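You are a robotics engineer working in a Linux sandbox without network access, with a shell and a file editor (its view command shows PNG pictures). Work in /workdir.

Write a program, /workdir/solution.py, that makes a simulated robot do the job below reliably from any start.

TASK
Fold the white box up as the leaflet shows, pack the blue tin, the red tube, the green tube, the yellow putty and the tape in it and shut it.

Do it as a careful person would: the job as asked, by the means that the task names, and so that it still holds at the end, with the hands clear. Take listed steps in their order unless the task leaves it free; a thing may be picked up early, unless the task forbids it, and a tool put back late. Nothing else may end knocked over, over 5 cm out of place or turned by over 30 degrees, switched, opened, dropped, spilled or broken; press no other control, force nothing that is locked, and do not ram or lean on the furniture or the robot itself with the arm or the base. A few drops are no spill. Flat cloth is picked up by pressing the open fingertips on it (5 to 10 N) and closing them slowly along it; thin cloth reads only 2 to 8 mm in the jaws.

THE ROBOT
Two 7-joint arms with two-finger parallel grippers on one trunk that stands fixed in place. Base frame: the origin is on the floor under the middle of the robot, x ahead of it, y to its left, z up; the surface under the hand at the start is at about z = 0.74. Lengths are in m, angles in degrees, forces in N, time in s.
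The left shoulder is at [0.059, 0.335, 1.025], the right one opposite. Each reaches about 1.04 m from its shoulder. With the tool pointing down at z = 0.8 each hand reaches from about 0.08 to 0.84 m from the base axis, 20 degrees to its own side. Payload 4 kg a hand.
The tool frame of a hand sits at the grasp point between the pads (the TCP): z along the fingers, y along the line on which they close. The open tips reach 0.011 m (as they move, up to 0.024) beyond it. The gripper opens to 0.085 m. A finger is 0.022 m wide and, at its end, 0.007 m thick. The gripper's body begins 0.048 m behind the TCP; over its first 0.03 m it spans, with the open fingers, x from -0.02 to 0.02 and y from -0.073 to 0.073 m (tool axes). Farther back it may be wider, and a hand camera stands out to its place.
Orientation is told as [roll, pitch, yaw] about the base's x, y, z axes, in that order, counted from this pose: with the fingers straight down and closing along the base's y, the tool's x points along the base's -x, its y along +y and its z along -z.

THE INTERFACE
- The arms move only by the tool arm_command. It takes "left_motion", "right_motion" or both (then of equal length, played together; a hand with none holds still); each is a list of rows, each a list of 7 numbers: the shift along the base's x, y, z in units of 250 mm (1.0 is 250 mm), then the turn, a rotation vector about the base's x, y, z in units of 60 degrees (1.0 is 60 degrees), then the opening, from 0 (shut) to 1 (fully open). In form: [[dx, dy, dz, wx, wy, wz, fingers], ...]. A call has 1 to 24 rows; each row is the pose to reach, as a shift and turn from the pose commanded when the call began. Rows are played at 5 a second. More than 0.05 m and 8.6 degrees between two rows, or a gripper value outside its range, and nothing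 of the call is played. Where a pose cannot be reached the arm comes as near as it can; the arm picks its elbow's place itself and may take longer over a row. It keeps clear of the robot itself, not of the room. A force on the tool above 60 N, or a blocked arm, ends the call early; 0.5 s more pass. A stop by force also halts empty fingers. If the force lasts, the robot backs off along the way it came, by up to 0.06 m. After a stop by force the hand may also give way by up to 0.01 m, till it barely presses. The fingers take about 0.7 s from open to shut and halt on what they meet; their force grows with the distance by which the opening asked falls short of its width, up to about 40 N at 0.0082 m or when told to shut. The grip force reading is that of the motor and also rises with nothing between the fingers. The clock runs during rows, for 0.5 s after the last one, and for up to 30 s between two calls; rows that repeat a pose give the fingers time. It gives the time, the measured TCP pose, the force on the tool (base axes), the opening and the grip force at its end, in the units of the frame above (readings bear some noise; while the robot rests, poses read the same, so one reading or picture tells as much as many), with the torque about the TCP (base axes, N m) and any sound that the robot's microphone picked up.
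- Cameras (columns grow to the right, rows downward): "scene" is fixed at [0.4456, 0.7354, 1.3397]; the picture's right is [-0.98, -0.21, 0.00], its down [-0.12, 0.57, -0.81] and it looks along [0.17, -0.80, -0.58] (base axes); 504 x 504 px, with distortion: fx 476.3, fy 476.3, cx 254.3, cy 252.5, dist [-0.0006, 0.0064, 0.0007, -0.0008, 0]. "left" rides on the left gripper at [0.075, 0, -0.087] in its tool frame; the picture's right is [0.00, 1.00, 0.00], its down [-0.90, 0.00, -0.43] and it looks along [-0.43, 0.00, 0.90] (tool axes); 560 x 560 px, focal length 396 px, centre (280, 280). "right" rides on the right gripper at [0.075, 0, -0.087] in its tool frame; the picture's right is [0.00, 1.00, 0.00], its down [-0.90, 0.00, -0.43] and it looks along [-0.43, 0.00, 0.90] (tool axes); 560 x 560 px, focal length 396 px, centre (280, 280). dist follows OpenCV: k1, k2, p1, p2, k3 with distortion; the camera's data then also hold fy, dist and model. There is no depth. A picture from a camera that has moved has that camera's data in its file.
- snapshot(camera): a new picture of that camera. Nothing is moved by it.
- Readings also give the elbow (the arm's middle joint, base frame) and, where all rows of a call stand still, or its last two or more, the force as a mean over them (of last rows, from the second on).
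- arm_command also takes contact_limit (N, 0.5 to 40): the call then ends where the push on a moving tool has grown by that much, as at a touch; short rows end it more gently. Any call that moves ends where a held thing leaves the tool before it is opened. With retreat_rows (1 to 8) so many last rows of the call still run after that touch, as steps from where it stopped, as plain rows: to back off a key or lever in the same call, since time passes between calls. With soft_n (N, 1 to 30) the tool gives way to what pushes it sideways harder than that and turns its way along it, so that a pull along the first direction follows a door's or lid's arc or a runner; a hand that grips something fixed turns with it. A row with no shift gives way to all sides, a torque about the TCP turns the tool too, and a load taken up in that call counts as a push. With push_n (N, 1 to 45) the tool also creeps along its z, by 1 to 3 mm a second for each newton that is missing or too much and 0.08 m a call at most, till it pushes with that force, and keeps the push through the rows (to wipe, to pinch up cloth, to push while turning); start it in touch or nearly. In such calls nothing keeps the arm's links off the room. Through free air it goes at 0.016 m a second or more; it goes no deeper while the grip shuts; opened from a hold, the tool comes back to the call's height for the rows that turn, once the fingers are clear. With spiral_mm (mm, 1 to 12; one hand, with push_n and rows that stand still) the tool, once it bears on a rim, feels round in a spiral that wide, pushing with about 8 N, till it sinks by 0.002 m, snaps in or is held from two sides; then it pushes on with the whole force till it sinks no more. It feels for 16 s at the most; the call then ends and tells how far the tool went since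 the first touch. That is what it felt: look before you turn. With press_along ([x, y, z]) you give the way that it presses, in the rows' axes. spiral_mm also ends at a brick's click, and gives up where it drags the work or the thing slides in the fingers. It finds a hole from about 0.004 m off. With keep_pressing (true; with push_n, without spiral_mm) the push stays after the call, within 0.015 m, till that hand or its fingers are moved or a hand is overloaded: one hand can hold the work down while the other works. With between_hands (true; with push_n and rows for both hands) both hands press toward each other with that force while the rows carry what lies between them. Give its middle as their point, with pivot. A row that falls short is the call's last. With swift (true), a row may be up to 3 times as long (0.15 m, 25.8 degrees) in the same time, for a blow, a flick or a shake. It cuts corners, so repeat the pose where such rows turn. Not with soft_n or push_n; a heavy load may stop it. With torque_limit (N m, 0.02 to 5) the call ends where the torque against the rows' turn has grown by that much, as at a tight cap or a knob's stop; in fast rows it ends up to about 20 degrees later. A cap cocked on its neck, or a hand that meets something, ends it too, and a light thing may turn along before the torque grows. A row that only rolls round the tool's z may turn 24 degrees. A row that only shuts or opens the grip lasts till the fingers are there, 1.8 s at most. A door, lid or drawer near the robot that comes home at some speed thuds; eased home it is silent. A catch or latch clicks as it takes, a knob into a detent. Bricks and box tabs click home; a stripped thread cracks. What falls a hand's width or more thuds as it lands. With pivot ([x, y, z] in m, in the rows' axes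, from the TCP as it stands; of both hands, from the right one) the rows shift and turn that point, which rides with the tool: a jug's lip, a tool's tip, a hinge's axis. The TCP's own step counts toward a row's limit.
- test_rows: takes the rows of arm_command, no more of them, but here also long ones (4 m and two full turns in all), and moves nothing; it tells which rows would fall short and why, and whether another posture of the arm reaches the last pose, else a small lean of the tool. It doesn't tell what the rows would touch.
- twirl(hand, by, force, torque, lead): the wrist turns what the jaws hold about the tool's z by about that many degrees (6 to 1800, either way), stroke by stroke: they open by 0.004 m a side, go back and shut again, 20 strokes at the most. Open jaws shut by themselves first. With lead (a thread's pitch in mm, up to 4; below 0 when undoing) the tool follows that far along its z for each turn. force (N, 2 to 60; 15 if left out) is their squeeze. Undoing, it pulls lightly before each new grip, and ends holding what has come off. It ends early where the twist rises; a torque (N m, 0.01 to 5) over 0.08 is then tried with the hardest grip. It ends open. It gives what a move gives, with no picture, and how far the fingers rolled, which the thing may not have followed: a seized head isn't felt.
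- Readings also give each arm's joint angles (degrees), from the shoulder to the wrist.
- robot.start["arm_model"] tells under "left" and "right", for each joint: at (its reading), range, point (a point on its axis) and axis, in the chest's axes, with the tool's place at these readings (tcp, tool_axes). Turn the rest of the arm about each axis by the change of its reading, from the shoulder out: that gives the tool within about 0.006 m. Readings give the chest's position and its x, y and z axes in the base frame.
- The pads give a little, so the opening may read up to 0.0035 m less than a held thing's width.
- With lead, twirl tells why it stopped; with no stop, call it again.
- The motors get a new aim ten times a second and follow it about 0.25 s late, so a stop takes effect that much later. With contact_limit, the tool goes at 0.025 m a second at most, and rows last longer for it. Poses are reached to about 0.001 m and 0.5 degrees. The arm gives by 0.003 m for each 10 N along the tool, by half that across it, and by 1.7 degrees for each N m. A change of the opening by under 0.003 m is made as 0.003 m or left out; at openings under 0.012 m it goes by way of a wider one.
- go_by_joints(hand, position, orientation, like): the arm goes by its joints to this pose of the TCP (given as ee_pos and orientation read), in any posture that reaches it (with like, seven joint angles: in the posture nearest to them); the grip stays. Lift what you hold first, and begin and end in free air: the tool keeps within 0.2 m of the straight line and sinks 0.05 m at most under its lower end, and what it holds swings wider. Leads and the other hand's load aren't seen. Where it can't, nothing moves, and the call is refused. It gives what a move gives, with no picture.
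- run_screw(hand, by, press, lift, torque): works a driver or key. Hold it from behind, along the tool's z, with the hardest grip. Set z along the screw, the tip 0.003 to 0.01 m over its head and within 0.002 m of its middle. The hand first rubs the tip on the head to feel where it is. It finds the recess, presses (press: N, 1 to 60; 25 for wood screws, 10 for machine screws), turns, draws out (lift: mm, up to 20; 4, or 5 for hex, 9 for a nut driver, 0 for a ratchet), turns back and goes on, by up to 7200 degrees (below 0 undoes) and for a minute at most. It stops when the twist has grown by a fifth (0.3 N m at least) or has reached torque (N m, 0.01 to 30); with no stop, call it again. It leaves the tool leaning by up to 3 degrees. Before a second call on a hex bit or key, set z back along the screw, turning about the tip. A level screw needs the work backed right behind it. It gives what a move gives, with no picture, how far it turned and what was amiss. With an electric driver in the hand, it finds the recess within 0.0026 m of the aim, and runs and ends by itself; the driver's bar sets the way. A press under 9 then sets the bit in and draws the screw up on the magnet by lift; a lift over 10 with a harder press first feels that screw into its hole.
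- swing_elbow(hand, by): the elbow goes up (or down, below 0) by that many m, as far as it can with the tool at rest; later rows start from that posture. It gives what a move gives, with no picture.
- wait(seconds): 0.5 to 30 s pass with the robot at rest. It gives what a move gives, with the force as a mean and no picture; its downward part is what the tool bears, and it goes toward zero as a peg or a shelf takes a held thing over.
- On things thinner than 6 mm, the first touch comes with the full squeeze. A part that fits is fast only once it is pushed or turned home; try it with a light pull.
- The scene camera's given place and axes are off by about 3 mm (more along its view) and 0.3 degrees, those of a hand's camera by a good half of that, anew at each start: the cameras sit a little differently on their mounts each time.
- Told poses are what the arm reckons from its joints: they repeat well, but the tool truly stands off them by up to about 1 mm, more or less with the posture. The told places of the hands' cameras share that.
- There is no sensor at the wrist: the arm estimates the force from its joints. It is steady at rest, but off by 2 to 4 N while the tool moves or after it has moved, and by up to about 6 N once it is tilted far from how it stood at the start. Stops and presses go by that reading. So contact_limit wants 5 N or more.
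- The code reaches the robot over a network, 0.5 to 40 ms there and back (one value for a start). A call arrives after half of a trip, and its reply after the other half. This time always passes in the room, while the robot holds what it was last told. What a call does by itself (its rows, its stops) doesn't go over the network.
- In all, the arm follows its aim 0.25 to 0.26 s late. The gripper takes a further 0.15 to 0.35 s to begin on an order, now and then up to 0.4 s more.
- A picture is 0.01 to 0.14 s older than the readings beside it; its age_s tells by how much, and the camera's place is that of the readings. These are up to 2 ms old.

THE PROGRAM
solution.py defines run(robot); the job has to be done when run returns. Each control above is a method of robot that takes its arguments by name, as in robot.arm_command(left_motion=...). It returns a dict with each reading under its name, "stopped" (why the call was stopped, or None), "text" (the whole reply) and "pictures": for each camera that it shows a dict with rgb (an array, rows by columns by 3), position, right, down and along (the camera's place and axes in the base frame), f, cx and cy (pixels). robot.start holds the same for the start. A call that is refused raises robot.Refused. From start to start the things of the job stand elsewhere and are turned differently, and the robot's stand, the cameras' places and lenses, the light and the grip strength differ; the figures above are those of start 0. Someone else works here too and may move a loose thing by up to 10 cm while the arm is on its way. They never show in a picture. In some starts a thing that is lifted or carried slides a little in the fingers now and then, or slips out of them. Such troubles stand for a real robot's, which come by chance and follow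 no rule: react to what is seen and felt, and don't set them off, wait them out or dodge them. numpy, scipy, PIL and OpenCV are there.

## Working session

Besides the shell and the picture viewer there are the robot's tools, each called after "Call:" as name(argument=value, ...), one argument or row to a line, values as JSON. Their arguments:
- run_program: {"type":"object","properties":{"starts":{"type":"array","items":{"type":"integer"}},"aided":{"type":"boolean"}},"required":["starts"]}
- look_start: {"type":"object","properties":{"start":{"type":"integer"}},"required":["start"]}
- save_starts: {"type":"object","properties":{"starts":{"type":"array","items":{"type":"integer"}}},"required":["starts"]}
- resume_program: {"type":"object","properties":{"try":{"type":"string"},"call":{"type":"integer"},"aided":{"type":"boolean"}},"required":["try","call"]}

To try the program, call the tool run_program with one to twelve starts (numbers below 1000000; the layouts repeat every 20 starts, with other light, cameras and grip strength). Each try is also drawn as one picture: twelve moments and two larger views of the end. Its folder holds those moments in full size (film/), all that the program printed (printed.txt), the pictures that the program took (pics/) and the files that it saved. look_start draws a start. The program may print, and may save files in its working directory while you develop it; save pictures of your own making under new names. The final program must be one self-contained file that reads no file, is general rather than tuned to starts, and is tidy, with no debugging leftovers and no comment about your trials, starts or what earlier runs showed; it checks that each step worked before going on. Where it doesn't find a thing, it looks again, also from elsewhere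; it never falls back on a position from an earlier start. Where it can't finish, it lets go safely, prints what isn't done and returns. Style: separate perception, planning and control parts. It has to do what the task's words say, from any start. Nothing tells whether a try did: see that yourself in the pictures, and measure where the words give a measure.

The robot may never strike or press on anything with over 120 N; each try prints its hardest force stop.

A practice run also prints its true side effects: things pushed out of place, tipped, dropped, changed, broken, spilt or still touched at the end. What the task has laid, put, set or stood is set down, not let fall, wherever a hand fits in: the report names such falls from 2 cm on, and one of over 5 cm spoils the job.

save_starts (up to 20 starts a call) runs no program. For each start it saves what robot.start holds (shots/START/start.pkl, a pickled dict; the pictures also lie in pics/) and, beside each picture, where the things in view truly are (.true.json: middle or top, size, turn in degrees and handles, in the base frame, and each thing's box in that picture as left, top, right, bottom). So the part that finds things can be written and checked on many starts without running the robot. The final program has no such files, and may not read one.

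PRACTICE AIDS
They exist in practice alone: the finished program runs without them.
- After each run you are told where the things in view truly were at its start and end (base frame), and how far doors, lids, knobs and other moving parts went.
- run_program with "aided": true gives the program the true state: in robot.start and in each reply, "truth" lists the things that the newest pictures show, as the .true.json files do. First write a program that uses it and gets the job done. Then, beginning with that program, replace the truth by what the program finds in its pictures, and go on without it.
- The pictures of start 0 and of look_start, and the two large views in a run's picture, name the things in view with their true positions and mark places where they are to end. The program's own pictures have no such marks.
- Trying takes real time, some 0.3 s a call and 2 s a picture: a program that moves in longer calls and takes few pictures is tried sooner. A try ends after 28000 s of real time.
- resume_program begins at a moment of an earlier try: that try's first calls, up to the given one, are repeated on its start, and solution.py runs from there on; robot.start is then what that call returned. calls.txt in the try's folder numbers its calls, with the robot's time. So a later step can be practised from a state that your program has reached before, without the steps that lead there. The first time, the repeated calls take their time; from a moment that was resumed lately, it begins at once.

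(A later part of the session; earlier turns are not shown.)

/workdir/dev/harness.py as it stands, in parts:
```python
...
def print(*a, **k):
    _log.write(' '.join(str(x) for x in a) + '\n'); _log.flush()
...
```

```bash
cd /workdir && python3 - <<'E'
def load(s):
    return [l.split() for l in open('runs/072_start%d/calls.txt'%s)]
import itertools
for s in (346,352,341):
    L=load(s)
    out=[];pt=0
    for l in L:
        t=float(l[1]); 
        if int(l[0])>=140: out.append('%s:%s%.1f'%(l[0],{'arm_command':'a','swing_elbow':'e','wait':'w','snapshot':'S','go_by_joints':'JOINTS'}.get(l[3],l[3]),t-pt))
        pt=t
    print(s,' '.join(out)); print()
E
ls runs/072_start346/film; cat dev/build.sh; cat dev/mk.py; cat dev/e0.py; ls dev
```

```text
346 140:e0.8 141:w1.0 142:S0.0 143:S0.0 144:a3.1 145:e0.8 146:e0.8 147:a2.4 148:a0.9 149:a1.7 150:a1.0 151:a0.7 152:a1.9 153:a0.9 154:a2.1 155:a1.2 156:a1.7 157:e0.8 158:e0.8 159:w1.0 160:S0.0 161:S0.1 162:a2.7 163:e0.9 164:e0.8 165:a0.7 166:e0.8 167:a0.8 168:e0.8 169:a0.8 170:e0.9 171:a1.7 172:a1.5 173:a3.7 174:a3.7 175:w8.5 176:a2.5 177:a2.7 178:a1.0 179:a2.3 180:a1.2 181:a2.6 182:e0.8 183:e0.9 184:w1.0 185:S0.0 186:S0.0 187:a2.9 188:e0.8 189:e0.9 190:a0.7 191:e0.8 192:a2.4 193:a1.6 194:a0.7 195:a1.1 196:e0.8 197:a1.1 198:e0.8 199:a0.7 200:e0.9 201:a4.3 202:a4.1 203:w30.5 204:a2.9 205:a1.3 206:a1.9 207:a1.9 208:e0.8 209:e1.1 210:a0.7 211:e0.8 212:a1.7 213:a1.6 214:a1.5 215:e1.6 216:a3.7 217:a3.5 218:w30.6 219:a2.9 220:a1.3 221:a1.9 222:a1.1 223:a1.7 224:e0.8 225:e0.8 226:w1.0 227:S0.0 228:S0.0 229:a3.0 230:e0.8 231:e0.8 232:a0.7 233:e0.8 234:a1.7 235:a1.5 236:a0.7 237:a1.1 238:e0.8 239:a4.1 240:a3.9 241:w8.5 242:a3.1 243:a1.7 244:a1.6 245:e0.9 246:a4.1 247:a3.9 248:w8.5 249:a3.1 250:a1.5 251:a1.9 252:a1.4 253:e0.9 254:e1.6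 255:a0.7 256:e0.8 257:a1.7 258:a1.5 259:a0.7 260:a1.1 261:e0.8 262:a4.4 263:a4.1 264:w8.5 265:a3.3 266:a1.6 267:a1.7 268:e0.8 269:a4.3 270:a4.2 271:w8.5 272:a3.3 273:a1.6 274:a1.9 275:a1.3 276:a1.7 277:e0.8 278:e0.8 279:w1.0 280:S0.0 281:S0.1 282:a3.1 283:e1.0 284:e0.8 285:a0.7 286:e0.8 287:a1.7 288:a1.6 289:a0.7 290:a0.7 291:e1.1 292:a4.7 293:a2.3 294:a2.0 295:a1.8 296:a1.5 297:a1.6 298:a1.4 299:a1.3 300:a2.6 301:a0.9 302:a1.5 303:a1.7 304:a1.7 305:JOINTS3.3 306:JOINTS2.6 307:a2.0 308:e0.8 309:e0.8 310:w1.0 311:S0.0 312:S0.0 313:a3.4 314:e1.4 315:e1.5 316:a0.7 317:e1.1 318:a1.7 319:a1.5 320:a0.7 321:a0.7 322:e1.1 323:a4.2 324:a1.9 325:a1.4 326:a1.8 327:a1.5 328:a1.6 329:a1.3 330:a1.2 331:w5.5 332:a2.9 333:a0.7 334:a0.7 335:a1.9 336:a1.1 337:a1.5 338:e0.9 339:e0.8 340:w1.0 341:S0.0 342:S0.0 343:a2.5 344:e1.1 345:e0.8 346:a0.7 347:e0.8 348:a1.7 349:a1.5 350:a0.7 351:a4.0 352:a2.1 353:a1.5 354:a1.5 355:a1.7 356:a2.0 357:w1.6 358:a1.9 359:a1.5 360:e1.1 361:a0.9 362:e1.2 363:a0.9 364:e1.2 365:a1.4 366:a4.7 367:a1.3 368:a0.9 369:a1.3 370:a1.3 371:a0.9 372:e0.8 373:a1.5 374:e0.8 375:a2.4 376:a1.5 377:a1.1 378:a1.3 379:e0.8 380:e0.8 381:w1.0 382:S0.0 383:S0.1 384:a3.2 385:e0.8 386:a1.7 387:e0.8 388:a3.1 389:a1.7 390:a1.5 391:a1.5 392:a1.1 393:a2.5 394:e0.8 395:e0.8 396:w1.0 397:S0.0 398:S0.0 399:a2.4 400:e1.5 401:e0.8 402:a0.7 403:e0.8 404:a2.0 405:a1.5 406:a1.1 407:e1.3 408:a3.3 409:a3.1 410:w8.5 411:a3.4 412:a1.5 413:a2.0 414:a2.1 415:e0.8 416:e0.8 417:a0.7 418:e0.8 419:a1.7 420:a1.5 421:a0.9 422:e0.8 423:a3.4 424:a3.1 425:w8.5 426:a3.3 427:a1.5 428:a1.9 429:a1.8 430:e0.8 431:e1.1 432:a0.7 433:e0.8 434:a1.7 435:a1.5 436:a0.7 437:e0.8 438:a4.5 439:a4.3 440:a4.4 441:a4.3 442:a3.9 443:a3.7 444:a1.9 445:a1.2 446:a1.7 447:e0.8 448:e0.9 449:w1.0 450:S0.0 451:S0.0 452:a2.7 453:e0.8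 454:a2.7 455:a0.8 456:a1.5 457:a0.7 458:a2.1 459:e0.8 460:a3.5 461:a3.3 462:w15.5 463:a2.8 464:a1.3 465:a1.7 466:e0.8 467:a3.3 468:a3.1 469:w15.5 470:a2.6 471:a1.3 472:a1.4 473:e0.8 474:a4.9 475:a2.3 476:a1.3 477:a1.4 478:e0.8 479:a5.2 480:a1.7 481:a1.1 482:a1.6 483:e0.8 484:e0.8 485:w1.0 486:S0.0 487:S0.1 488:a3.9 489:e0.8 490:a3.1 491:e0.8 492:a1.1 493:S0.0 494:a1.4 495:a1.7 496:a1.7 497:a1.2 498:a4.1 499:a1.7 500:a1.5 501:a1.9 502:a1.4 503:S0.0 504:a1.2 505:a2.7 506:e0.8 507:a1.1 508:S0.1 509:a1.2 510:a1.7 511:a1.7 512:a1.1 513:a3.5 514:a1.7 515:a1.6 516:a1.6 517:a1.5 518:S0.0 519:a1.0 520:a2.7 521:e1.2 522:a1.5 523:e0.8 524:a1.1 525:S0.0 526:a1.2 527:a1.7 528:a1.7 529:a1.1 530:a4.1 531:a3.7 532:a2.3 533:a1.5 534:a1.7 535:a1.5 536:S0.0 537:a1.0 538:a2.9 539:e0.8 540:a1.2 541:S0.1 542:a1.1 543:a1.7 544:a1.8 545:a1.1 546:a4.1 547:a4.1 548:a1.7 549:a2.0 550:a1.7 551:a0.9 552:S0.0 553:a1.0 554:a3.9 555:e0.8 556:a2.7 557:e1.0 558:S0.0 559:a3.5 560:e0.9 561:S0.0 562:a3.5 563:e1.1 564:S0.0 565:a3.9 566:a3.0 567:e0.8 568:a3.4 569:e0.9 570:a1.8 571:S0.0 572:a0.8 573:e0.8 574:a1.3 575:a1.7 576:a1.5 577:a1.3 578:a4.9 579:a1.7 580:a1.5 581:a1.7 582:a1.4 583:S0.1 584:a1.0 585:a3.2 586:e0.8 587:e0.8 588:w1.0 589:S0.0 590:S0.1 591:a3.2 592:e0.8 593:a2.5 594:e0.8 595:S0.0 596:a3.5 597:e0.8 598:S0.1 599:a3.9 600:e1.0 601:S0.0 602:a8.8 603:a4.6 604:e0.8 605:e0.8 606:a2.2 607:a1.5 608:a5.9 609:a5.1 610:a4.3 611:a4.0 612:a0.9 613:a2.7 614:a1.3 615:a1.1 616:a1.1 617:a1.5 618:a1.3 619:a1.1 620:a0.9 621:a0.7 622:a1.3 623:a1.3 624:a3.0 625:e0.8 626:e1.3 627:w1.0 628:S0.1 629:S0.0

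352 140:a0.7 141:e0.8 142:a0.8 143:e0.7 144:a0.8 145:e1.3 146:a1.7 147:a1.6 148:a3.7 149:a4.2 150:w8.5 151:a2.4 152:a3.4 153:a0.9 154:a2.3 155:a1.3 156:a1.5 157:e0.8 158:e0.8 159:w1.0 160:S0.0 161:S0.1 162:a3.2 163:e0.9 164:e0.8 165:a0.7 166:e0.8 167:a0.7 168:e0.8 169:a0.7 170:e1.5 171:a1.7 172:a1.5 173:a3.8 174:a3.6 175:w8.6 176:a3.2 177:a2.7 178:a0.9 179:a2.5 180:a1.8 181:a2.6 182:e0.8 183:e0.8 184:w1.0 185:S0.1 186:S0.0 187:a3.3 188:e0.8 189:e0.8 190:a0.7 191:e0.9 192:a1.8 193:a1.5 194:a0.7 195:a1.4 196:e0.8 197:a1.5 198:e0.8 199:a0.7 200:e0.8 201:a4.3 202:a4.1 203:w30.5 204:a2.9 205:a1.3 206:a1.9 207:a1.9 208:e0.8 209:e1.1 210:a0.7 211:e0.8 212:a1.9 213:a1.5 214:a0.7 215:a1.6 216:e0.8 217:a3.7 218:a3.5 219:w30.5 220:a2.9 221:a1.3 222:a1.9 223:a1.3 224:a2.3 225:e0.8 226:e0.8 227:w1.0 228:S0.0 229:S0.0 230:a3.6 231:e0.8 232:e0.8 233:a0.7 234:e0.8 235:a1.7 236:a1.5 237:a0.7 238:a1.7 239:e0.8 240:a4.8 241:a3.9 242:w8.6 243:a3.0 244:a1.6 245:a1.5 246:e0.8 247:a4.1 248:a3.9 249:w8.5 250:a3.1 251:a1.5 252:a1.9 253:a2.1 254:e0.8 255:e2.0 256:a0.7 257:e0.8 258:a1.7 259:a1.5 260:a0.9 261:a1.1 262:e0.8 263:a4.3 264:a4.1 265:w8.5 266:a3.3 267:a1.5 268:a2.3 269:e0.8 270:a4.3 271:a4.1 272:w8.5 273:a3.3 274:a1.5 275:a2.0 276:a1.1 277:a2.2 278:e0.8 279:e0.8 280:w1.0 281:S0.0 282:S0.1 283:a3.0 284:e0.8 285:e0.8 286:a0.7 287:e0.8 288:a1.8 289:a1.5 290:a0.9 291:a0.7 292:e1.3 293:a4.7 294:a2.3 295:a1.9 296:a1.3 297:a1.5 298:a1.5 299:a1.3 300:a1.1 301:w5.5 302:a2.9 303:a0.7 304:a0.9 305:a2.1 306:a1.1 307:a2.2 308:e0.8 309:e0.8 310:w1.1 311:S0.0 312:S0.0 313:a3.5 314:e0.8 315:e0.8 316:a0.7 317:e0.8 318:a1.8 319:a1.5 320:a0.9 321:a3.9 322:a2.1 323:a2.0 324:a2.2 325:a2.2 326:a1.5 327:w1.5 328:a1.9 329:a1.5 330:e0.9 331:a1.6 332:e1.1 333:a1.1 334:e0.8 335:a1.8 336:a3.3 337:a1.8 338:a0.9 339:a1.3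 340:a1.3 341:a1.9 342:e0.8 343:a1.5 344:e0.8 345:a1.9 346:a1.5 347:a1.9 348:a1.3 349:e1.3 350:e0.8 351:w1.0 352:S0.0 353:S0.0 354:a3.1 355:e0.8 356:a1.8 357:e0.7 358:a3.7 359:a1.9 360:a1.5 361:a1.5 362:a1.1 363:a2.3 364:e0.8 365:e0.8 366:w1.0 367:S0.1 368:S0.0 369:a2.4 370:e0.9 371:e0.7 372:a0.8 373:e0.8 374:a1.7 375:a1.5 376:a0.9 377:a1.1 378:e0.8 379:a3.3 380:a3.1 381:w8.5 382:a3.3 383:a1.5 384:a1.9 385:a1.1 386:e0.8 387:e0.8 388:a0.7 389:e0.8 390:a1.7 391:a1.5 392:a1.0 393:a1.0 394:e0.8 395:a3.3 396:a3.1 397:w8.5 398:a3.3 399:a1.6 400:a1.8 401:a1.9 402:e0.8 403:e1.1 404:a0.7 405:e0.8 406:a1.7 407:a1.5 408:a0.9 409:a0.7 410:e0.8 411:a4.5 412:a4.3 413:a4.4 414:a4.3 415:a3.9 416:a3.7 417:a2.1 418:a1.3 419:a2.2 420:e0.8 421:e0.8 422:w1.0 423:S0.1 424:S0.0 425:a2.7 426:e0.8 427:a3.5 428:a0.7 429:a1.5 430:a0.9 431:a2.7 432:e0.8 433:a3.5 434:a3.3 435:w15.5 436:a2.7 437:a1.3 438:a1.9 439:e0.8 440:a3.3 441:a3.1 442:w15.5 443:a3.2 444:a1.3 445:a2.1 446:e0.8 447:a4.9 448:a3.1 449:a1.3 450:a0.9 451:e0.8 452:a5.1 453:a1.7 454:a1.2 455:a2.2 456:e0.8 457:e0.8 458:w1.0 459:S0.0 460:S0.1 461:a3.7 462:e0.8 463:a2.8 464:e0.8 465:a1.8 466:S0.0 467:a1.6 468:a1.7 469:a1.7 470:a1.1 471:a4.7 472:a1.7 473:a1.9 474:a2.1 475:a0.9 476:S0.0 477:a1.8 478:a2.9 479:e0.8 480:a1.9 481:S0.0 482:a1.1 483:a1.8 484:a1.7 485:a1.1 486:a3.5 487:a1.7 488:a1.5 489:a1.9 490:a1.4 491:S0.0 492:a1.2 493:a2.7 494:e0.8 495:a2.0 496:e0.8 497:a1.9 498:S0.0 499:a1.8 500:a1.7 501:a1.7 502:a1.1 503:a4.1 504:a4.0 505:a2.3 506:a1.5 507:a1.7 508:a1.4 509:S0.0 510:a1.0 511:a2.1 512:e0.8 513:a1.1 514:S0.0 515:a1.3 516:a1.7 517:a1.7 518:a1.2 519:a3.2 520:a3.0 521:a1.6 522:a2.0 523:a1.7 524:a1.4 525:S0.0 526:a1.3 527:a2.2 528:e0.8 529:a1.1 530:S0.0 531:a1.2 532:a1.7 533:a1.7 534:a1.2 535:a2.5 536:a1.7 537:a1.5 538:a1.7 539:a1.0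 540:S0.0 541:a1.0 542:a1.5 543:e0.8 544:a1.1 545:S0.0 546:a1.2 547:a1.7 548:a1.9 549:a1.2 550:a5.3 551:a1.7 552:a1.5 553:a1.7 554:a0.9 555:S0.0 556:a1.0 557:a3.2 558:e0.8 559:e0.8 560:w1.1 561:S0.0 562:S0.0 563:a3.1 564:e0.9 565:a2.4 566:e1.2 567:S0.0 568:a3.5 569:e0.8 570:S0.0 571:a3.6 572:e1.7 573:S0.0 574:a8.0 575:a4.6 576:e1.0 577:e0.9 578:a1.5 579:a1.5 580:a5.1 581:a5.1 582:a4.3 583:a3.9 584:a0.9 585:a2.7 586:a1.3 587:a1.1 588:a1.2 589:a1.5 590:a1.3 591:a1.1 592:a0.9 593:a0.7 594:a1.1 595:a1.1 596:a2.9 597:e0.8 598:e0.8 599:w1.0 600:S0.0 601:S0.1

341 140:e0.9 141:a0.7 142:e1.5 143:a0.7 144:e0.8 145:a1.8 146:a1.5 147:a3.7 148:a3.6 149:w8.5 150:a2.3 151:a2.8 152:a0.9 153:a2.3 154:a1.2 155:a1.5 156:e0.9 157:e0.8 158:w1.0 159:S0.0 160:S0.1 161:a3.2 162:e0.8 163:e0.9 164:a1.8 165:a1.0 166:a0.7 167:a1.7 168:a1.0 169:a0.7 170:a1.9 171:a1.1 172:a1.9 173:a1.2 174:a1.5 175:e0.8 176:e0.9 177:w1.0 178:S0.0 179:S0.1 180:a3.6 181:e0.8 182:e0.8 183:a0.8 184:e0.8 185:a0.8 186:e0.8 187:a0.9 188:e0.8 189:a1.7 190:a1.6 191:a3.7 192:a3.7 193:w8.6 194:a2.5 195:a2.7 196:a1.0 197:a2.3 198:a1.9 199:a1.8 200:e0.9 201:e0.8 202:w1.0 203:S0.0 204:S0.1 205:a3.7 206:e0.8 207:e0.9 208:a0.7 209:e0.8 210:a1.8 211:a1.5 212:a0.9 213:a1.9 214:e0.8 215:a1.5 216:e1.6 217:a0.7 218:e0.8 219:a4.3 220:a4.2 221:w30.5 222:a2.9 223:a1.4 224:a2.0 225:a1.8 226:e0.9 227:e1.1 228:a0.8 229:e0.8 230:a1.7 231:a1.5 232:a0.8 233:a1.5 234:e1.1 235:a3.7 236:a3.5 237:w30.5 238:a3.0 239:a1.3 240:a2.0 241:a1.8 242:a1.6 243:e0.8 244:e0.8 245:w1.0 246:S0.1 247:S0.0 248:a3.7 249:e0.8 250:e0.9 251:a0.7 252:e0.8 253:a1.9 254:a1.5 255:a1.1 256:e0.8 257:a5.0 258:a3.9 259:w8.5 260:a3.1 261:a1.6 262:a1.5 263:e0.8 264:a4.2 265:a3.9 266:w8.5 267:a3.2 268:a1.5 269:a1.9 270:a1.4 271:e0.8 272:e1.8 273:a0.7 274:e0.9 275:a1.7 276:a1.5 277:a1.0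 278:a1.2 279:e0.9 280:a4.3 281:a4.1 282:w8.6 283:a3.3 284:a1.5 285:a2.3 286:e0.8 287:a4.5 288:a4.2 289:w8.5 290:a3.3 291:a1.5 292:a2.0 293:a1.2 294:a2.4 295:e0.9 296:e0.8 297:w1.0 298:S0.0 299:S0.1 300:a3.3 301:e1.1 302:e1.2 303:a0.7 304:e0.9 305:a1.7 306:a1.5 307:a0.8 308:e0.8 309:a4.7 310:a1.6 311:a1.3 312:a1.8 313:a1.9 314:a0.8 315:a1.5 316:a1.3 317:a1.2 318:w5.5 319:a3.1 320:a0.7 321:a0.9 322:a1.9 323:a1.3 324:a1.7 325:e0.8 326:e0.8 327:w1.0 328:S0.1 329:S0.0 330:a3.1 331:e1.1 332:e0.9 333:a0.8 334:e0.9 335:a1.9 336:a1.5 337:a0.7 338:a4.0 339:a2.1 340:a2.0 341:a1.6 342:a1.7 343:a1.6 344:w1.5 345:a1.9 346:a1.7 347:e0.8 348:a0.9 349:e1.2 350:a0.9 351:e1.2 352:a1.3 353:a3.3 354:a1.9 355:a0.9 356:a1.4 357:a1.3 358:a0.9 359:e0.9 360:a1.6 361:e0.9 362:a1.7 363:a1.5 364:a1.2 365:a1.4 366:e0.9 367:e0.8 368:w1.0 369:S0.0 370:S0.1 371:a4.1 372:e0.8 373:a2.5 374:e0.8 375:a3.1 376:a1.5 377:a1.5 378:a2.3 379:a1.1 380:a3.1 381:e0.9 382:e0.8 383:w1.0 384:S0.0 385:S0.1 386:a2.5 387:e0.8 388:e0.8 389:a0.8 390:e0.8 391:a1.7 392:a1.6 393:a0.9 394:e0.8 395:a4.1 396:a3.1 397:w8.6 398:a3.3 399:a1.5 400:a2.0 401:a1.3 402:e0.8 403:e0.8 404:a0.7 405:e0.9 406:a1.9 407:a1.5 408:a1.1 409:e0.8 410:a3.3 411:a3.2 412:w8.5 413:a3.3 414:a1.5 415:a2.0 416:a1.7 417:e0.8 418:e1.4 419:a0.8 420:e0.8 421:a1.9 422:a1.5 423:a0.8 424:e0.8 425:a4.5 426:a4.4 427:a4.3 428:a4.3 429:a4.0 430:a3.7 431:a1.9 432:a1.2 433:a1.8 434:e0.8 435:e0.8 436:w1.1 437:S0.0 438:S0.0 439:a2.8 440:e0.9 441:a2.9 442:a0.7 443:a1.5 444:a0.7 445:a2.1 446:e0.8 447:a3.5 448:a3.4 449:w15.5 450:a2.7 451:a1.3 452:a1.8 453:e0.8 454:a3.3 455:a3.2 456:w15.5 457:a2.5 458:a1.4 459:a1.3 460:e0.8 461:a5.0 462:a2.3 463:a1.3 464:a1.0 465:e0.8 466:a5.3 467:a1.7 468:a1.1 469:a2.3 470:e0.9 471:e0.8 472:w1.0 473:S0.0 474:S0.1 475:a4.4 476:e0.8 477:a2.4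 478:e0.8 479:a1.1 480:S0.0 481:a1.6 482:a1.7 483:a1.6 484:a1.1 485:a1.7 486:a2.1 487:a1.5 488:a1.5 489:a1.2 490:JOINTS4.0 491:JOINTS2.5 492:a2.3 493:e0.8 494:e0.9 495:w1.0 496:S0.0 497:S0.1 498:a3.6 499:e0.8 500:a3.3 501:e0.8 502:S0.0 503:a3.6 504:e1.2 505:S0.0 506:a3.6 507:e1.7 508:S0.0 509:a5.4 510:e0.8 511:a1.1 512:S0.1 513:a1.4 514:a1.7 515:a1.5 516:a1.2 517:a4.1 518:a1.8 519:a1.9 520:a1.9 521:a1.0 522:S0.0 523:a1.0 524:a2.7 525:e0.9 526:a1.9 527:S0.0 528:a1.3 529:a1.8 530:a1.7 531:a1.2 532:a4.1 533:a1.7 534:a1.6 535:a1.7 536:a1.4 537:S0.0 538:a1.1 539:a2.9 540:e1.1 541:a1.8 542:e0.8 543:a1.1 544:S0.1 545:a1.2 546:a1.7 547:a1.7 548:a1.2 549:a1.8 550:a1.5 551:a1.3 552:a1.3 553:a1.6 554:JOINTS2.8 555:JOINTS2.3 556:a1.7 557:e0.9 558:e0.8 559:w1.0 560:S0.0 561:S0.1 562:a3.7 563:e0.8 564:a2.3 565:e0.9 566:S0.0 567:a3.5 568:e1.1 569:S0.0 570:a3.7 571:e1.6 572:S0.0 573:a5.1 574:e0.9 575:a1.1 576:S0.0 577:a1.2 578:a1.8 579:a1.5 580:a1.2 581:a3.4 582:a3.2 583:a2.3 584:a1.5 585:a1.8 586:a1.4 587:S0.0 588:a1.0 589:a2.8 590:e0.8 591:a1.1 592:S0.1 593:a1.3 594:a1.7 595:a1.8 596:a1.1 597:a3.8 598:a3.7 599:a1.7 600:a2.0 601:a1.7 602:a1.4 603:S0.1 604:a1.1 605:a2.1 606:e0.9 607:a1.1 608:S0.0 609:a1.4 610:a1.7 611:a1.7 612:a1.5 613:a1.5 614:a1.3 615:a1.3 616:a1.5 617:JOINTS2.3 618:JOINTS3.7 619:a1.7 620:e0.8 621:e0.9 622:w1.0 623:S0.0 624:S0.1 625:a3.8 626:e0.8 627:a2.1 628:e0.9 629:S0.0 630:a3.6 631:e1.3 632:S0.0 633:a3.6 634:e1.2 635:S0.0 636:a4.9 637:e0.8 638:a1.2 639:S0.0 640:a1.4 641:a1.7 642:a1.7 643:a1.2 644:a2.7 645:a1.8 646:a1.9 647:a1.7 648:a1.1 649:S0.0 650:a1.1 651:a1.5 652:e0.8 653:a1.1 654:S0.0 655:a1.2 656:a1.8 657:a1.7 658:a1.2 659:a3.1 660:a2.9 661:a1.7 662:a1.6 663:a1.7 664:a0.9 665:S0.1 666:a1.0 667:a2.5 668:e0.8 669:e0.9 670:w1.0 671:S0.0 672:S0.1 673:a3.9 674:e1.6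 675:a1.7 676:e0.8 677:S0.1 678:a3.5 679:e1.8 680:S0.0 681:a3.5 682:e1.7 683:S0.0 684:a8.5 685:a4.7 686:e1.1 687:e0.8 688:a1.7 689:a1.5 690:a5.1 691:a5.2 692:a4.3 693:a3.9 694:a1.0 695:a2.7 696:a1.3 697:a1.2 698:a1.1 699:a1.5 700:a1.4 701:a1.1 702:a0.9 703:a0.8 704:a1.1 705:a1.1 706:a3.0 707:e0.8 708:e0.8 709:w1.1 710:S0.0 711:S0.1

00_0s.png
01_56s.png
02_91s.png
03_133s.png
04_191s.png
05_267s.png
06_349s.png
07_503s.png
08_694s.png
09_866s.png
10_1015s.png
11_1147s.png
#!/bin/bash
cd /workdir; cat src/[0-5]*.py dev/harness.py $1 > solution.py; python3 -c "import ast;ast.parse(open('solution.py').read())"
"""python3 dev/mk.py RUN CALL experiment.py : builds solution.py that resumes with the saved state"""
import sys, glob, pickle, zlib, base64
run = glob.glob('/workdir/runs/%s*' % sys.argv[1])[0]
st = pickle.load(open(glob.glob(run + '/**/states.pkl', recursive=True)[0], 'rb'))[int(sys.argv[2])]
src = ''.join(open(f).read() for f in sorted(glob.glob('/workdir/src/[0-5]*.py'))) + open('/workdir/dev/harness.py').read()
src += '\nimport zlib, base64\nSTATE = _pickle.loads(zlib.decompress(base64.b64decode(%r)))\n' % base64.b64encode(zlib.compress(pickle.dumps(st)))
open('/workdir/solution.py', 'w').write(src + open(sys.argv[3]).read())
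print(run.split('/')[-1])

build.sh
drop.py
dry.py
drystub.py
e0.py
e1.py
e2.py
e3.py
e4.py
ed.py
harness.py
jl.py
jr.py
kin.py
lib.py
log.sh
logs.sh
m2.py
mk.py
mont.py
off.py
pt.py
stages.py
sum.py
sum2.py
vf.py
```

View /workdir/runs/072_start346/film.png

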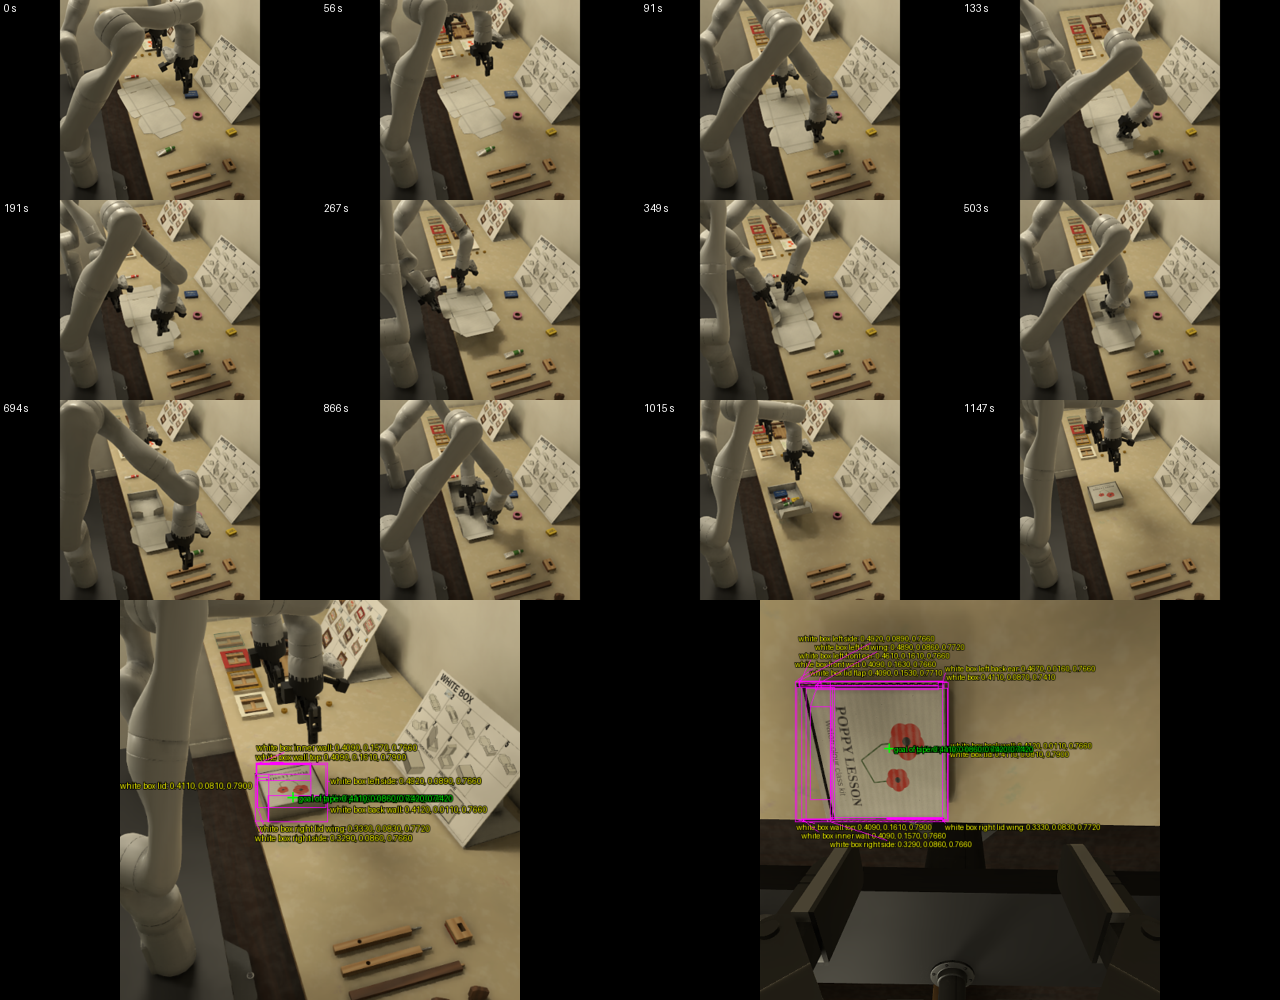

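```bash
cd /workdir && cp solution.py tmp/final_072.py && cat > solution.py <<'E'
def run(robot):
    print(robot.start['text'])
    print('stopped', robot.start['stopped'])
    for c in ('left', 'right', 'scene'):
        r = robot.snapshot(camera=c)
    for t in r.get('truth', []):
        print(t)
E
cat src/4*.py | head -400
```

```text
# ======================================================================================
# Control
# ======================================================================================

FAST, STEADY, SLOW = 40.0, 12.0, 5.0
ARM_STIFFNESS = 2.7


class Trouble(Exception):
    """A step did not work."""


class Arms:
    """Moves the hands.  With mirror set, left and right are swapped for all callers."""

    def __init__(self, robot):
        self.robot = robot
        self.reply = robot.start
        self.flip = np.ones(3)
        self.heard = ''
        self.carrying = None
        self.aim = {hand: self.measured(hand) for hand in HANDS}

    def mirror(self):
        self.flip = self.flip * [1, -1, 1]
        self.aim = {hand: Pose(p.x, -p.y, p.z, -p.yaw, p.lean_x, -p.lean_y, p.opening)
                    for hand, p in zip(HANDS, (self.aim['right'], self.aim['left']))}

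    def real(self, hand):
        return hand if self.flip[1] > 0 else HANDS[1 - HANDS.index(hand)]

    def _call(self, control, **arguments):
        try:
            self.reply = getattr(self.robot, control)(**arguments)
        except self.robot.Refused as refusal:
            raise Trouble(f'the robot refused a move ({refusal})') from refusal
        self.heard += self.reply['text']

    def _reading(self, hand, name):
        return np.array(self.reply[f'{self.real(hand)}_{name}'])

    def force(self, hand):
        return self._reading(hand, 'contact_force') * self.flip

    def width(self, hand):
        return float(self._reading(hand, 'width')) * 1000

    def measured(self, hand):
        spin = Rotation.from_euler('xyz', self._reading(hand, 'orientation'), degrees=True).as_matrix()
        spin = spin * np.outer(self.flip, self.flip)
        back = spin[:, 2]
        lean = back[:2] / max(np.hypot(*back[:2]), 1e-9) * np.degrees(np.arccos(min(back[2], 1.0)))
        level = Rotation.from_rotvec([lean[1], -lean[0], 0.0], degrees=True).as_matrix() @ spin
        middle = 125 if hand == 'left' else -125
        yaw = middle + wrapped(np.degrees(np.arctan2(level[1, 0], level[0, 0])) - middle)
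        tip = self._reading(hand, 'ee_pos') * self.flip * 1000 - UP * TABLE_Z - back * TIP_REACH
        return Pose(*tip, yaw, *lean, min(self.width(hand), FULL_OPENING))

    def _row(self, hand, pose):
        start = self.aim[hand]
        shift = pose.tip - start.tip - (pose.axes - start.axes)[:, 2] * TIP_REACH
        spin = Rotation.from_matrix(pose.axes @ start.axes.T).as_rotvec(degrees=True)
        return [float(value) for value in (*shift * self.flip / 250, *spin * self.flip * self.flip[1] / 60,
                                           np.clip(pose.opening / FULL_OPENING, 0, 1))]

    def _rows(self, paths, speed):
        """Cuts the hands' paths into rows that are played together."""
        rows, now = [], dict(self.aim)
        for k in range(max(map(len, paths.values()))):
            goal = {hand: path[min(k, len(path) - 1)] for hand, path in paths.items()}
            steps = {hand: np.subtract(goal[hand], now[hand]) for hand in goal}
            count = max(max(np.linalg.norm(s[:3]) / speed, np.linalg.norm(s[3:6]) / min(8.0, speed / 2), 1)
                        for s in steps.values())
            count = int(np.ceil(count - 1e-6))
            rows += [{hand: Pose(*(now[hand] + steps[hand] * i / count)) for hand in goal}
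                     for i in range(1, count + 1)]
            now.update(goal)
        return rows

    def move(self, speed=FAST, **paths):
        """Takes the named hands through their poses, at so many mm a row."""
        paths = {hand: [path] if isinstance(path, Pose) else path for hand, path in paths.items()}
        rows = self._rows(paths, speed)
        while rows:
            count = int(np.ceil(len(rows) / np.ceil(len(rows) / 24)))
            resting = dict(self.aim)
            halted = self._play(rows[:count])
            if halted is None:
                rows = rows[count:]
            else:
                rest = [resting | row for row in rows[halted:]]
                rows = self._rows({hand: [row[hand] for row in rest] for hand in HANDS}, speed)

    def feel(self, hand, pose, limit):
        """Moves a hand gently to the pose, or as far as it can before it pushes with that force."""
        self._play(self._rows({hand: [pose]}, SLOW), contact_limit=limit)
        return np.linalg.norm(self.aim[hand].tip - pose.tip)

    def _play(self, rows, **options):
        """One call.  Gives the row to go on from if card merely slid off the fingers."""
        motions = {self.real(hand) + '_motion': [self._row(hand, row[hand]) for row in rows]
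                   for hand in rows[0]}
        self._call('arm_command', **motions, **options)
        self.aim.update(rows[-1])
        why = self.reply['stopped']
        if why or 'out of reach' in self.reply['text']:
            for hand in HANDS if why else rows[0]:
                self.aim[hand] = self.measured(hand).opened(self.aim[hand].opening)
            row = re.search(r'row (\d+).*held thing left', why or '')
            if row and not self.carrying:
                return min(int(row.group(1)), len(rows)) - 1
            if row or not (why and options):
                raise Trouble(why or 'a pose is out of reach')
        return None

    def jaws(self, hand, opening):
        self.move(**{hand: [self.aim[hand].opened(opening)] * 3})

    def raise_elbow(self, hand):
        self._call('swing_elbow', hand=self.real(hand), by=0.15)

    def untwist(self, hand, pose):
        """Takes a hand through free air to the pose, with its arm in the posture that all the work needs."""
        spin = pose.axes @ np.diag([-1.0, 1.0, -1.0]) * np.outer(self.flip, self.flip)
        position = (pose.tip - pose.axes[:, 2] * TIP_REACH + UP * TABLE_Z) * self.flip / 1000
        self._call('go_by_joints', hand=self.real(hand), position=position.tolist(),
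                   orientation=Rotation.from_matrix(spin).as_euler('xyz', degrees=True).tolist(),
                   like=[0, 10, -12, 92, 3, 74, float(wrist_turn(hand, pose))])
        self.aim[hand] = pose.opened(self.aim[hand].opening)

    def wait(self, seconds):
        self._call('wait', seconds=seconds)

    def press(self, hand, pose, force, surface=CARD):
        """Sets the fingertips on the surface under the pose and pushes with about that force."""
        touch = pose.raised(surface - finger_points(pose)[:, 2].min())
        self.move(STEADY, **{hand: touch.shifted(UP * 4)})
        free = self.force(hand)[2]
        self.move(3.0, **{hand: touch.shifted(-UP * force / ARM_STIFFNESS)})
        missing = force - (self.force(hand)[2] - free)
        if abs(missing) > 0.25 * force:
            self.move(3.0, **{hand: self.aim[hand].shifted(-UP * np.clip(missing / ARM_STIFFNESS, -5, 5))})


class Eyes:
    """Takes pictures with the hand cameras, whose colours and mounts it gets to know."""

    def __init__(self, arms):
        self.arms = arms
        self.table = {}
        self.edge = 0.0
        self.mounts = {camera: np.zeros(6) for camera in HANDS}

    def view(self, hand):
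        camera = self.arms.real(hand)
        picture = self.arms.robot.snapshot(camera=camera)['pictures'][camera]
        if camera not in self.table:
            self.table[camera] = table_colour(picture)
        return View(picture, self.arms.flip, self.table[camera], camera, self.edge).remounted(self.mounts[camera])

    def views(self):
        self.arms.wait(0.5)
        return [self.view(hand) for hand in HANDS]
```

Call:
resume_program(
  try="072_start346",
  call=300,
  aided=true,
)

```text
start 346: the program ran to its end; ended at 571 s after 3 calls; force stops 1, the hardest at 62 N; side effects: kit box is still touched; kit box inner is still touched; picture: runs/073_start346/film.png
truly, at the start (base frame, m): white box middle [0.415, 0.098, 0.741], turned -170.0 degrees; blue tin middle [0.665, 0.039, 0.749], turned -12.0 degrees; white box inside top [0.415, 0.097, 0.742], turned -170.0 degrees; red tube middle [0.377, 0.305, 0.748], turned -10.0 degrees; green tube middle [0.412, -0.294, 0.748], turned 7.0 degrees; yellow putty middle [0.747, -0.279, 0.748], turned -171.0 degrees; tape middle [0.633, -0.128, 0.749], turned -149.0 degrees; white box left front ear middle [0.501, 0.217, 0.741], turned to -0.0 degrees (shut 90.0, open 0.0); white box left side middle [0.519, 0.117, 0.741], turned to -0.0 degrees (shut 90.0, open 0.0); white box front wall middle [0.398, 0.197, 0.741], turned to -0.0 degrees (shut 90.0, open 0.0); white box wall top middle [0.393, 0.223, 0.741], turned to -0.0 degrees (shut 90.0, open 0.0); white box inner wall middle [0.388, 0.25, 0.741], turned to -0.0 degrees (shut 90.0, open 0.0); white box left back ear middle [0.536, 0.019, 0.741], turned to 0.0 degrees (shut 90.0, open 0.0); white box lid flap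 middle [0.465, -0.184, 0.741], turned to 0.0 degrees (shut 90.0, open 0.0); white box back wall middle [0.433, 0.0, 0.741], turned to -0.0 degrees (shut 90.0, open 0.0); white box right front ear middle [0.294, 0.18, 0.741], turned to -0.0 degrees (shut 90.0, open 0.0)
truly, at the end (base frame, m): white box middle [0.395, 0.02, 0.741], turned -180.0 degrees; blue tin middle [0.665, 0.039, 0.749], turned -12.0 degrees; white box inside top [0.395, 0.019, 0.742], turned -180.0 degrees; green tube middle [0.527, -0.343, 0.748], turned 0.0 degrees; yellow putty middle [0.747, -0.279, 0.748], turned -171.0 degrees; tape middle [0.633, -0.128, 0.749], turned -149.0 degrees; white box inner wall middle [0.395, 0.075, 0.792], turned to 81.7 degrees (shut 90.0, open 0.0); white box wall top middle [0.395, 0.1, 0.792], turned to 20.4 degrees (shut 90.0, open 0.0); white box back wall middle [0.396, -0.08, 0.741], turned to 0.1 degrees (shut 90.0, open 0.0); white box front wall middle [0.395, 0.098, 0.766], turned to 84.8 degrees (shut 90.0, open 0.0); white box left back ear middle [0.454, -0.055, 0.769], turned to 82.3 degrees (shut 90.0, open 0.0); white box right back ear middle [0.338, -0.055, 0.769], turned to 84.0 degrees (shut 90.0, open 0.0); white box left front ear middle [0.45, 0.094, 0.769], turned to 88.6 degrees (shut 90.0, open 0.0); white box right front ear middle [0.339, 0.093, 0.769], turned to 88.7 degrees (shut 90.0, open 0.0); white box left side middle [0.48, 0.021, 0.765], turned to 82.2 degrees (shut 90.0, open 0.0); white box right side middle [0.311, 0.02, 0.765], turned to 82.4 degrees (shut 90.0, open 0.0)
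truly, parts that move: white box left front ear turns from 90 (shut) to 0 (open) degrees: -0 at the start, -14.2 to 140.9 on the way, 88.6 at the end; white box left side turns from 90 (shut) to 0 (open) degrees: -0 at the start, -0 to 142.7 on the way, 82.2 at the end; white box front wall turns from 90 (shut) to 0 (open) degrees: -0 at the start, -1.8 to 93.4 on the way, 84.8 at the end; white box wall top turns from 90 (shut) to 0 (open) degrees: -0 at the start, -3.1 to 22 on the way, 20.4 at the end; white box inner wall turns from 90 (shut) to 0 (open) degrees: -0 at the start, -0 to 81.7 on the way, 81.7 at the end; white box left back ear turns from 90 (shut) to 0 (open) degrees: 0 at the start, -14.1 to 139.6 on the way, 82.3 at the end; white box lid flap turns from 90 (shut) to 0 (open) degrees: 0 at the start, 0 to 54.6 on the way, 16.8 at the end; white box back wall turns from 90 (shut) to 0 (open) degrees: -0 at the start, -1.8 to 1.7 on the way, 0.1 at the end
top': [0.395, 0.019, 0.742], 'size': [0.136, 0.116], 'yaw': -180.0}
{'name': 'green tube', 'centre': [0.527, -0.343, 0.748], 'size': [0.088, 0.028, 0.02], 'yaw': 0.0, 'tilt': 10, 'foot_top_z': [0.733, 0.763]}
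{'name': 'yellow putty', 'centre': [0.747, -0.279, 0.748], 'size': [0.044, 0.032, 0.017], 'yaw': -171.0, 'tilt': 0, 'foot_top_z': [0.74, 0.757]}
{'name': 'tape', 'centre': [0.633, -0.128, 0.749], 'size': [0.046, 0.046, 0.018], 'yaw': -149.0, 'tilt': 0, 'foot_top_z': [0.74, 0.758]}
{'name': 'white box inner wall', 'centre': [0.395, 0.075, 0.792], 'handles': [[0.395, 0.059, 0.79]], 'moves': 'turns', 'axis': [1.0, 0.01, 0.0], 'pivot': [0.395, 0.099, 0.795], 'now': 81.7, 'shut_open': [90.0, 0.0]}
{'name': 'white box wall top', 'centre': [0.395, 0.1, 0.792], 'moves': 'turns', 'axis': [1.0, 0.01, 0.0], 'pivot': [0.395, 0.101, 0.79], 'now': 20.4, 'shut_open': [90.0, 0.0]}
{'name': 'white box back wall', 'centre': [0.396, -0.08, 0.741], 'moves': 'turns', 'axis': [-1.0, -0.01, 0.0], 'pivot': [0.396, -0.055, 0.741], 'now': 0.1, 'shut_open': [90.0, 0.0]}
{'name': 'white box front wall', 'centre': [0.395, 0.098, 0.766], 'moves': 'turns', 'axis': [1.0, 0.01, 0.0], 'pivot': [0.395, 0.096, 0.741], 'now': 84.8, 'shut_open': [90.0, 0.0]}
{'name': 'white box left back ear', 'centre': [0.454, -0.055, 0.769], 'handles': [[0.433, -0.058, 0.762]], 'moves': 'turns', 'axis': [-0.14, 0.0, -0.99], 'pivot': [0.48, -0.052, 0.766], 'now': 82.3, 'shut_open': [90.0, 0.0]}
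{'name': 'white box right back ear', 'centre': [0.338, -0.055, 0.769], 'handles': [[0.358, -0.057, 0.767]], 'moves': 'turns', 'axis': [-0.13, 0.0, 0.99], 'pivot': [0.311, -0.053, 0.766], 'now': 84.0, 'shut_open': [90.0, 0.0]}
{'name': 'white box left front ear', 'centre': [0.45, 0.094, 0.769], 'handles': [[0.427, 0.095, 0.762]], 'moves': 'turns', 'axis': [0.14, 0.0, 0.99], 'pivot': [0.48, 0.094, 0.766], 'now': 88.6, 'shut_open': [90.0, 0.0]}
{'name': 'white box right front ear', 'centre': [0.339, 0.093, 0.769], 'handles': [[0.363, 0.094, 0.768]], 'moves': 'turns', 'axis': [0.13, 0.0, -0.99], 'pivot': [0.31, 0.093, 0.766], 'now': 88.7, 'shut_open': [90.0, 0.0]}
{'name': 'white box left side', 'centre': [0.48, 0.021, 0.765], 'moves': 'turns', 'axis': [0.01, -1.0, 0.0], 'pivot': [0.477, 0.021, 0.741], 'now': 82.2, 'shut_open': [90.0, 0.0]}
{'name': 'white box right side', 'centre': [0.311, 0.02, 0.765], 'moves': 'turns', 'axis': [-0.01, 1.0, 0.0], 'pivot': [0.314, 0.02, 0.741], 'now': 82.4, 'shut_open': [90.0, 0.0]}
```

```bash
cd /workdir && cp tmp/final_072.py solution.py && head -c 2500 runs/073_start346/printed.txt; ls runs/073_start346/pics; grep -n "def roll_path" -A32 src/3*.py; grep -n "def tuck_path" -A25 src/3*.py; grep -n "def behind_front" -A12 src/3*.py; python3 - <<'E'
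import cv2, glob, numpy as np
fs=[f for f in sorted(glob.glob('/workdir/runs/073_start346/pics/*.png'))][-3:]
print(fs)
cv2.imwrite('/workdir/tmp/m.png',np.hstack([cv2.resize(cv2.imread(f),(560,560)) for f in fs]))
E
```

```text
clock: 571.3
left_ee_pos: [0.397, 0.0628, 0.8168]
left_orientation: [-3.2, 0.6, -179.6]
left_contact_force: [-0.1, 1.0, 3.2]
left_mean force: [-0.15, 0.95, 3.21]
left_torque: [-0.13, 0.05, -0.21]
left_width: 0.0121
left_grasp_force: 0.0
left_joint angles: [55.4, 36.0, 22.1, 106.7, -14.8, 41.9, -26.1]
left_elbow: [0.206, 0.1281, 1.3639]
right_ee_pos: [0.3974, -0.023, 0.7655]
right_orientation: [-33.8, -4.1, -177.9]
right_contact_force: [0.0, 1.6, 3.8]
right_mean force: [0.05, 1.3, 3.61]
right_torque: [-0.24, -0.17, 0.08]
right_width: 0.0124
right_grasp_force: 0.0
right_joint angles: [4.2, 47.9, -23.0, 118.0, -60.6, 19.0, 40.1]
right_elbow: [0.3701, -0.3133, 1.3089]
left joints allow a turn about the tool's z of: [270.0, -190.0]
right joints allow a turn about the tool's z of: [230.0, -260.0]
chest position: [-0.0001, 0.0001, 1.0248]
chest axes: [[1.0, 0.0, 0.0001], [0.0, 1.0, 0.0], [-0.0001, 0.0, 1.0]]
stops so far: 1, the hardest at 62 N
stopped None
{'name': 'white box', 'centre': [0.395, 0.02, 0.741], 'size': [0.162, 0.151, 0.002], 'yaw': -180.0, 'tilt': 0, 'foot_top_z': [0.74, 0.742]}
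{'name': 'blue tin', 'centre': [0.665, 0.039, 0.749], 'size': [0.074, 0.05, 0.018], 'yaw': -12.0, 'tilt': 0, 'foot_top_z': [0.74, 0.758]}
{'name': 'white box inside', 'top': [0.395, 0.019, 0.742], 'size': [0.136, 0.116], 'yaw': -180.0}
{'name': 'green tube', 'centre': [0.527, -0.343, 0.748], 'size': [0.088, 0.028, 0.02], 'yaw': 0.0, 'tilt': 10, 'foot_top_z': [0.733, 0.763]}
{'name': 'yellow putty', 'centre': [0.747, -0.279, 0.748], 'size': [0.044, 0.032, 0.017], 'yaw': -171.0, 'tilt': 0, 'foot_top_z': [0.74, 0.757]}
{'name': 'tape', 'centre': [0.633, -0.128, 0.749], 'size': [0.046, 0.046, 0.018], 'yaw': -149.0, 'tilt': 0, 'foot_top_z': [0.74, 0.758]}
{'name': 'white box inner wall', 'centre': [0.395, 0.075, 0.792], 'handles': [[0.395, 0.059, 0.79]], 'moves': 'turns', 'axis': [1.0, 0.01, 0.0], 'pivot': [0.395, 0.099, 0.795], 'now': 81.7, 'shut_open': [90.0, 0.0]}
{'name': 'white box wall top', 'centre': [0.395, 0.1, 0.792], 'moves': 'turns', 'axis': [1.0, 0.01, 0.0], 'pivot': [0.395, 0.101, 0.79], 'now': 20.4, 'shut_open': [90.0, 0.0]}
{'name': 'white box back wall', 'centre': [0.396, -0.08, 0.741], 'moves': 'turns', 'axis': [-1.0, -0.01, 0.0], 'pivot': [0.396, -0.055, 0.741], 'now': 0.1, 'shut_open': [90.0, 0.0]}
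{'name': 'white box front wall', 'centre': [0.395, 0.098, 0.766], 'moves': 'turns', 'axis': [1.0, 0.01, 0.0], 'pivot': [0.395, 0.096, 0.741], 'now': 84.8, 'shut_o344_left.json
344_left.png
345_right.json
345_right.png
346_scene.json
346_scene.png
75:def roll_path(box, stations, depth):
76-    """The outer finger rolls the front wall's top over.  Stations: front, bend, lean, opening."""
77-    return [pad_at(box.pose(0, 0, 0, 180, (0, lean), opening), box.way(0, -1),
78-                   inner_wall_point(box, front, bend, depth))
79-            for front, bend, lean, opening in between(stations)]
80-
81-
82-def behind_front(box, front):
83-    """The open hand astride the front wall's bent top, with its outer fingertip against the wall."""
84-    box = box.folded({'front wall': front})
85-    spot = box.point(-42, -112, 'front wall') - box.frame('front wall')[0] @ UP * CARD / 2
86-    return pad_at(box.pose(0, 0, 0, 180, (-8, -38), 80), box.way(0, -1), spot)
87-
88-
89-def tuck_path(box, stations, depth):
90-    """The outer finger backs the upright front wall while the other one presses the inner wall down.
91-
92-    Stations: the inner wall's bend, and the hand's lean along u and v.
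93-    """
94-    wall = box.folded({'front wall': 90}).point(-42, -112, 'front wall') - box.way(0, CARD / 2)
95-    poses = []
96-    for bend, *lean in between(stations):
97-        pose = box.pose(0, 0, 0, 180, lean)
98-        point = inner_wall_point(box, 90, bend, depth, -42)
99-        inward = pose.axes[:, 1] * np.sign(pose.axes[:, 1] @ box.way(0, 1))
100-        poses.append(pad_at(pose.opened((point - wall) @ box.way(0, 1) / (inward @ box.way(0, 1))), inward, point))
101-    return poses
102-
103-
104-def against(box, name, u, v, hand):
105-    """The hand's pose with its fingers against the panel's outer face, their tips over (u, v)."""
106-    rotation, _ = box.frame(name)
107-    along, inward = rotation @ [*PANELS[name].outward, 0.0], rotation @ UP
89:def tuck_path(box, stations, depth):
90-    """The outer finger backs the upright front wall while the other one presses the inner wall down.
91-
92-    Stations: the inner wall's bend, and the hand's lean along u and v.
93-    """
94-    wall = box.folded({'front wall': 90}).point(-42, -112, 'front wall') - box.way(0, CARD / 2)
95-    poses = []
96-    for bend, *lean in between(stations):
97-        pose = box.pose(0, 0, 0, 180, lean)
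98-        point = inner_wall_point(box, 90, bend, depth, -42)
99-        inward = pose.axes[:, 1] * np.sign(pose.axes[:, 1] @ box.way(0, 1))
100-        poses.append(pad_at(pose.opened((point - wall) @ box.way(0, 1) / (inward @ box.way(0, 1))), inward, point))
101-    return poses
102-
103-
104-def against(box, name, u, v, hand):
105-    """The hand's pose with its fingers against the panel's outer face, their tips over (u, v)."""
106-    rotation, _ = box.frame(name)
107-    along, inward = rotation @ [*PANELS[name].outward, 0.0], rotation @ UP
108-    spot = box.point(u, v, name)
109-    points = finger_points(hand)
110-    on_panel = points @ along <= ((box.outline(name) - spot) @ along).max()
111-    return hand.at(spot - inward * ((points[on_panel] @ inward).max() + CARD / 2))
112-
113-
114-def behind_lid(box, back, lid, reach, lean):
82:def behind_front(box, front):
83-    """The open hand astride the front wall's bent top, with its outer fingertip against the wall."""
84-    box = box.folded({'front wall': front})
85-    spot = box.point(-42, -112, 'front wall') - box.frame('front wall')[0] @ UP * CARD / 2
86-    return pad_at(box.pose(0, 0, 0, 180, (-8, -38), 80), box.way(0, -1), spot)
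87-
88-
89-def tuck_path(box, stations, depth):
90-    """The outer finger backs the upright front wall while the other one presses the inner wall down.
91-
92-    Stations: the inner wall's bend, and the hand's lean along u and v.
93-    """
94-    wall = box.folded({'front wall': 90}).point(-42, -112, 'front wall') - box.way(0, CARD / 2)
['/workdir/runs/073_start346/pics/344_left.png', '/workdir/runs/073_start346/pics/345_right.png', '/workdir/runs/073_start346/pics/346_scene.png']
```

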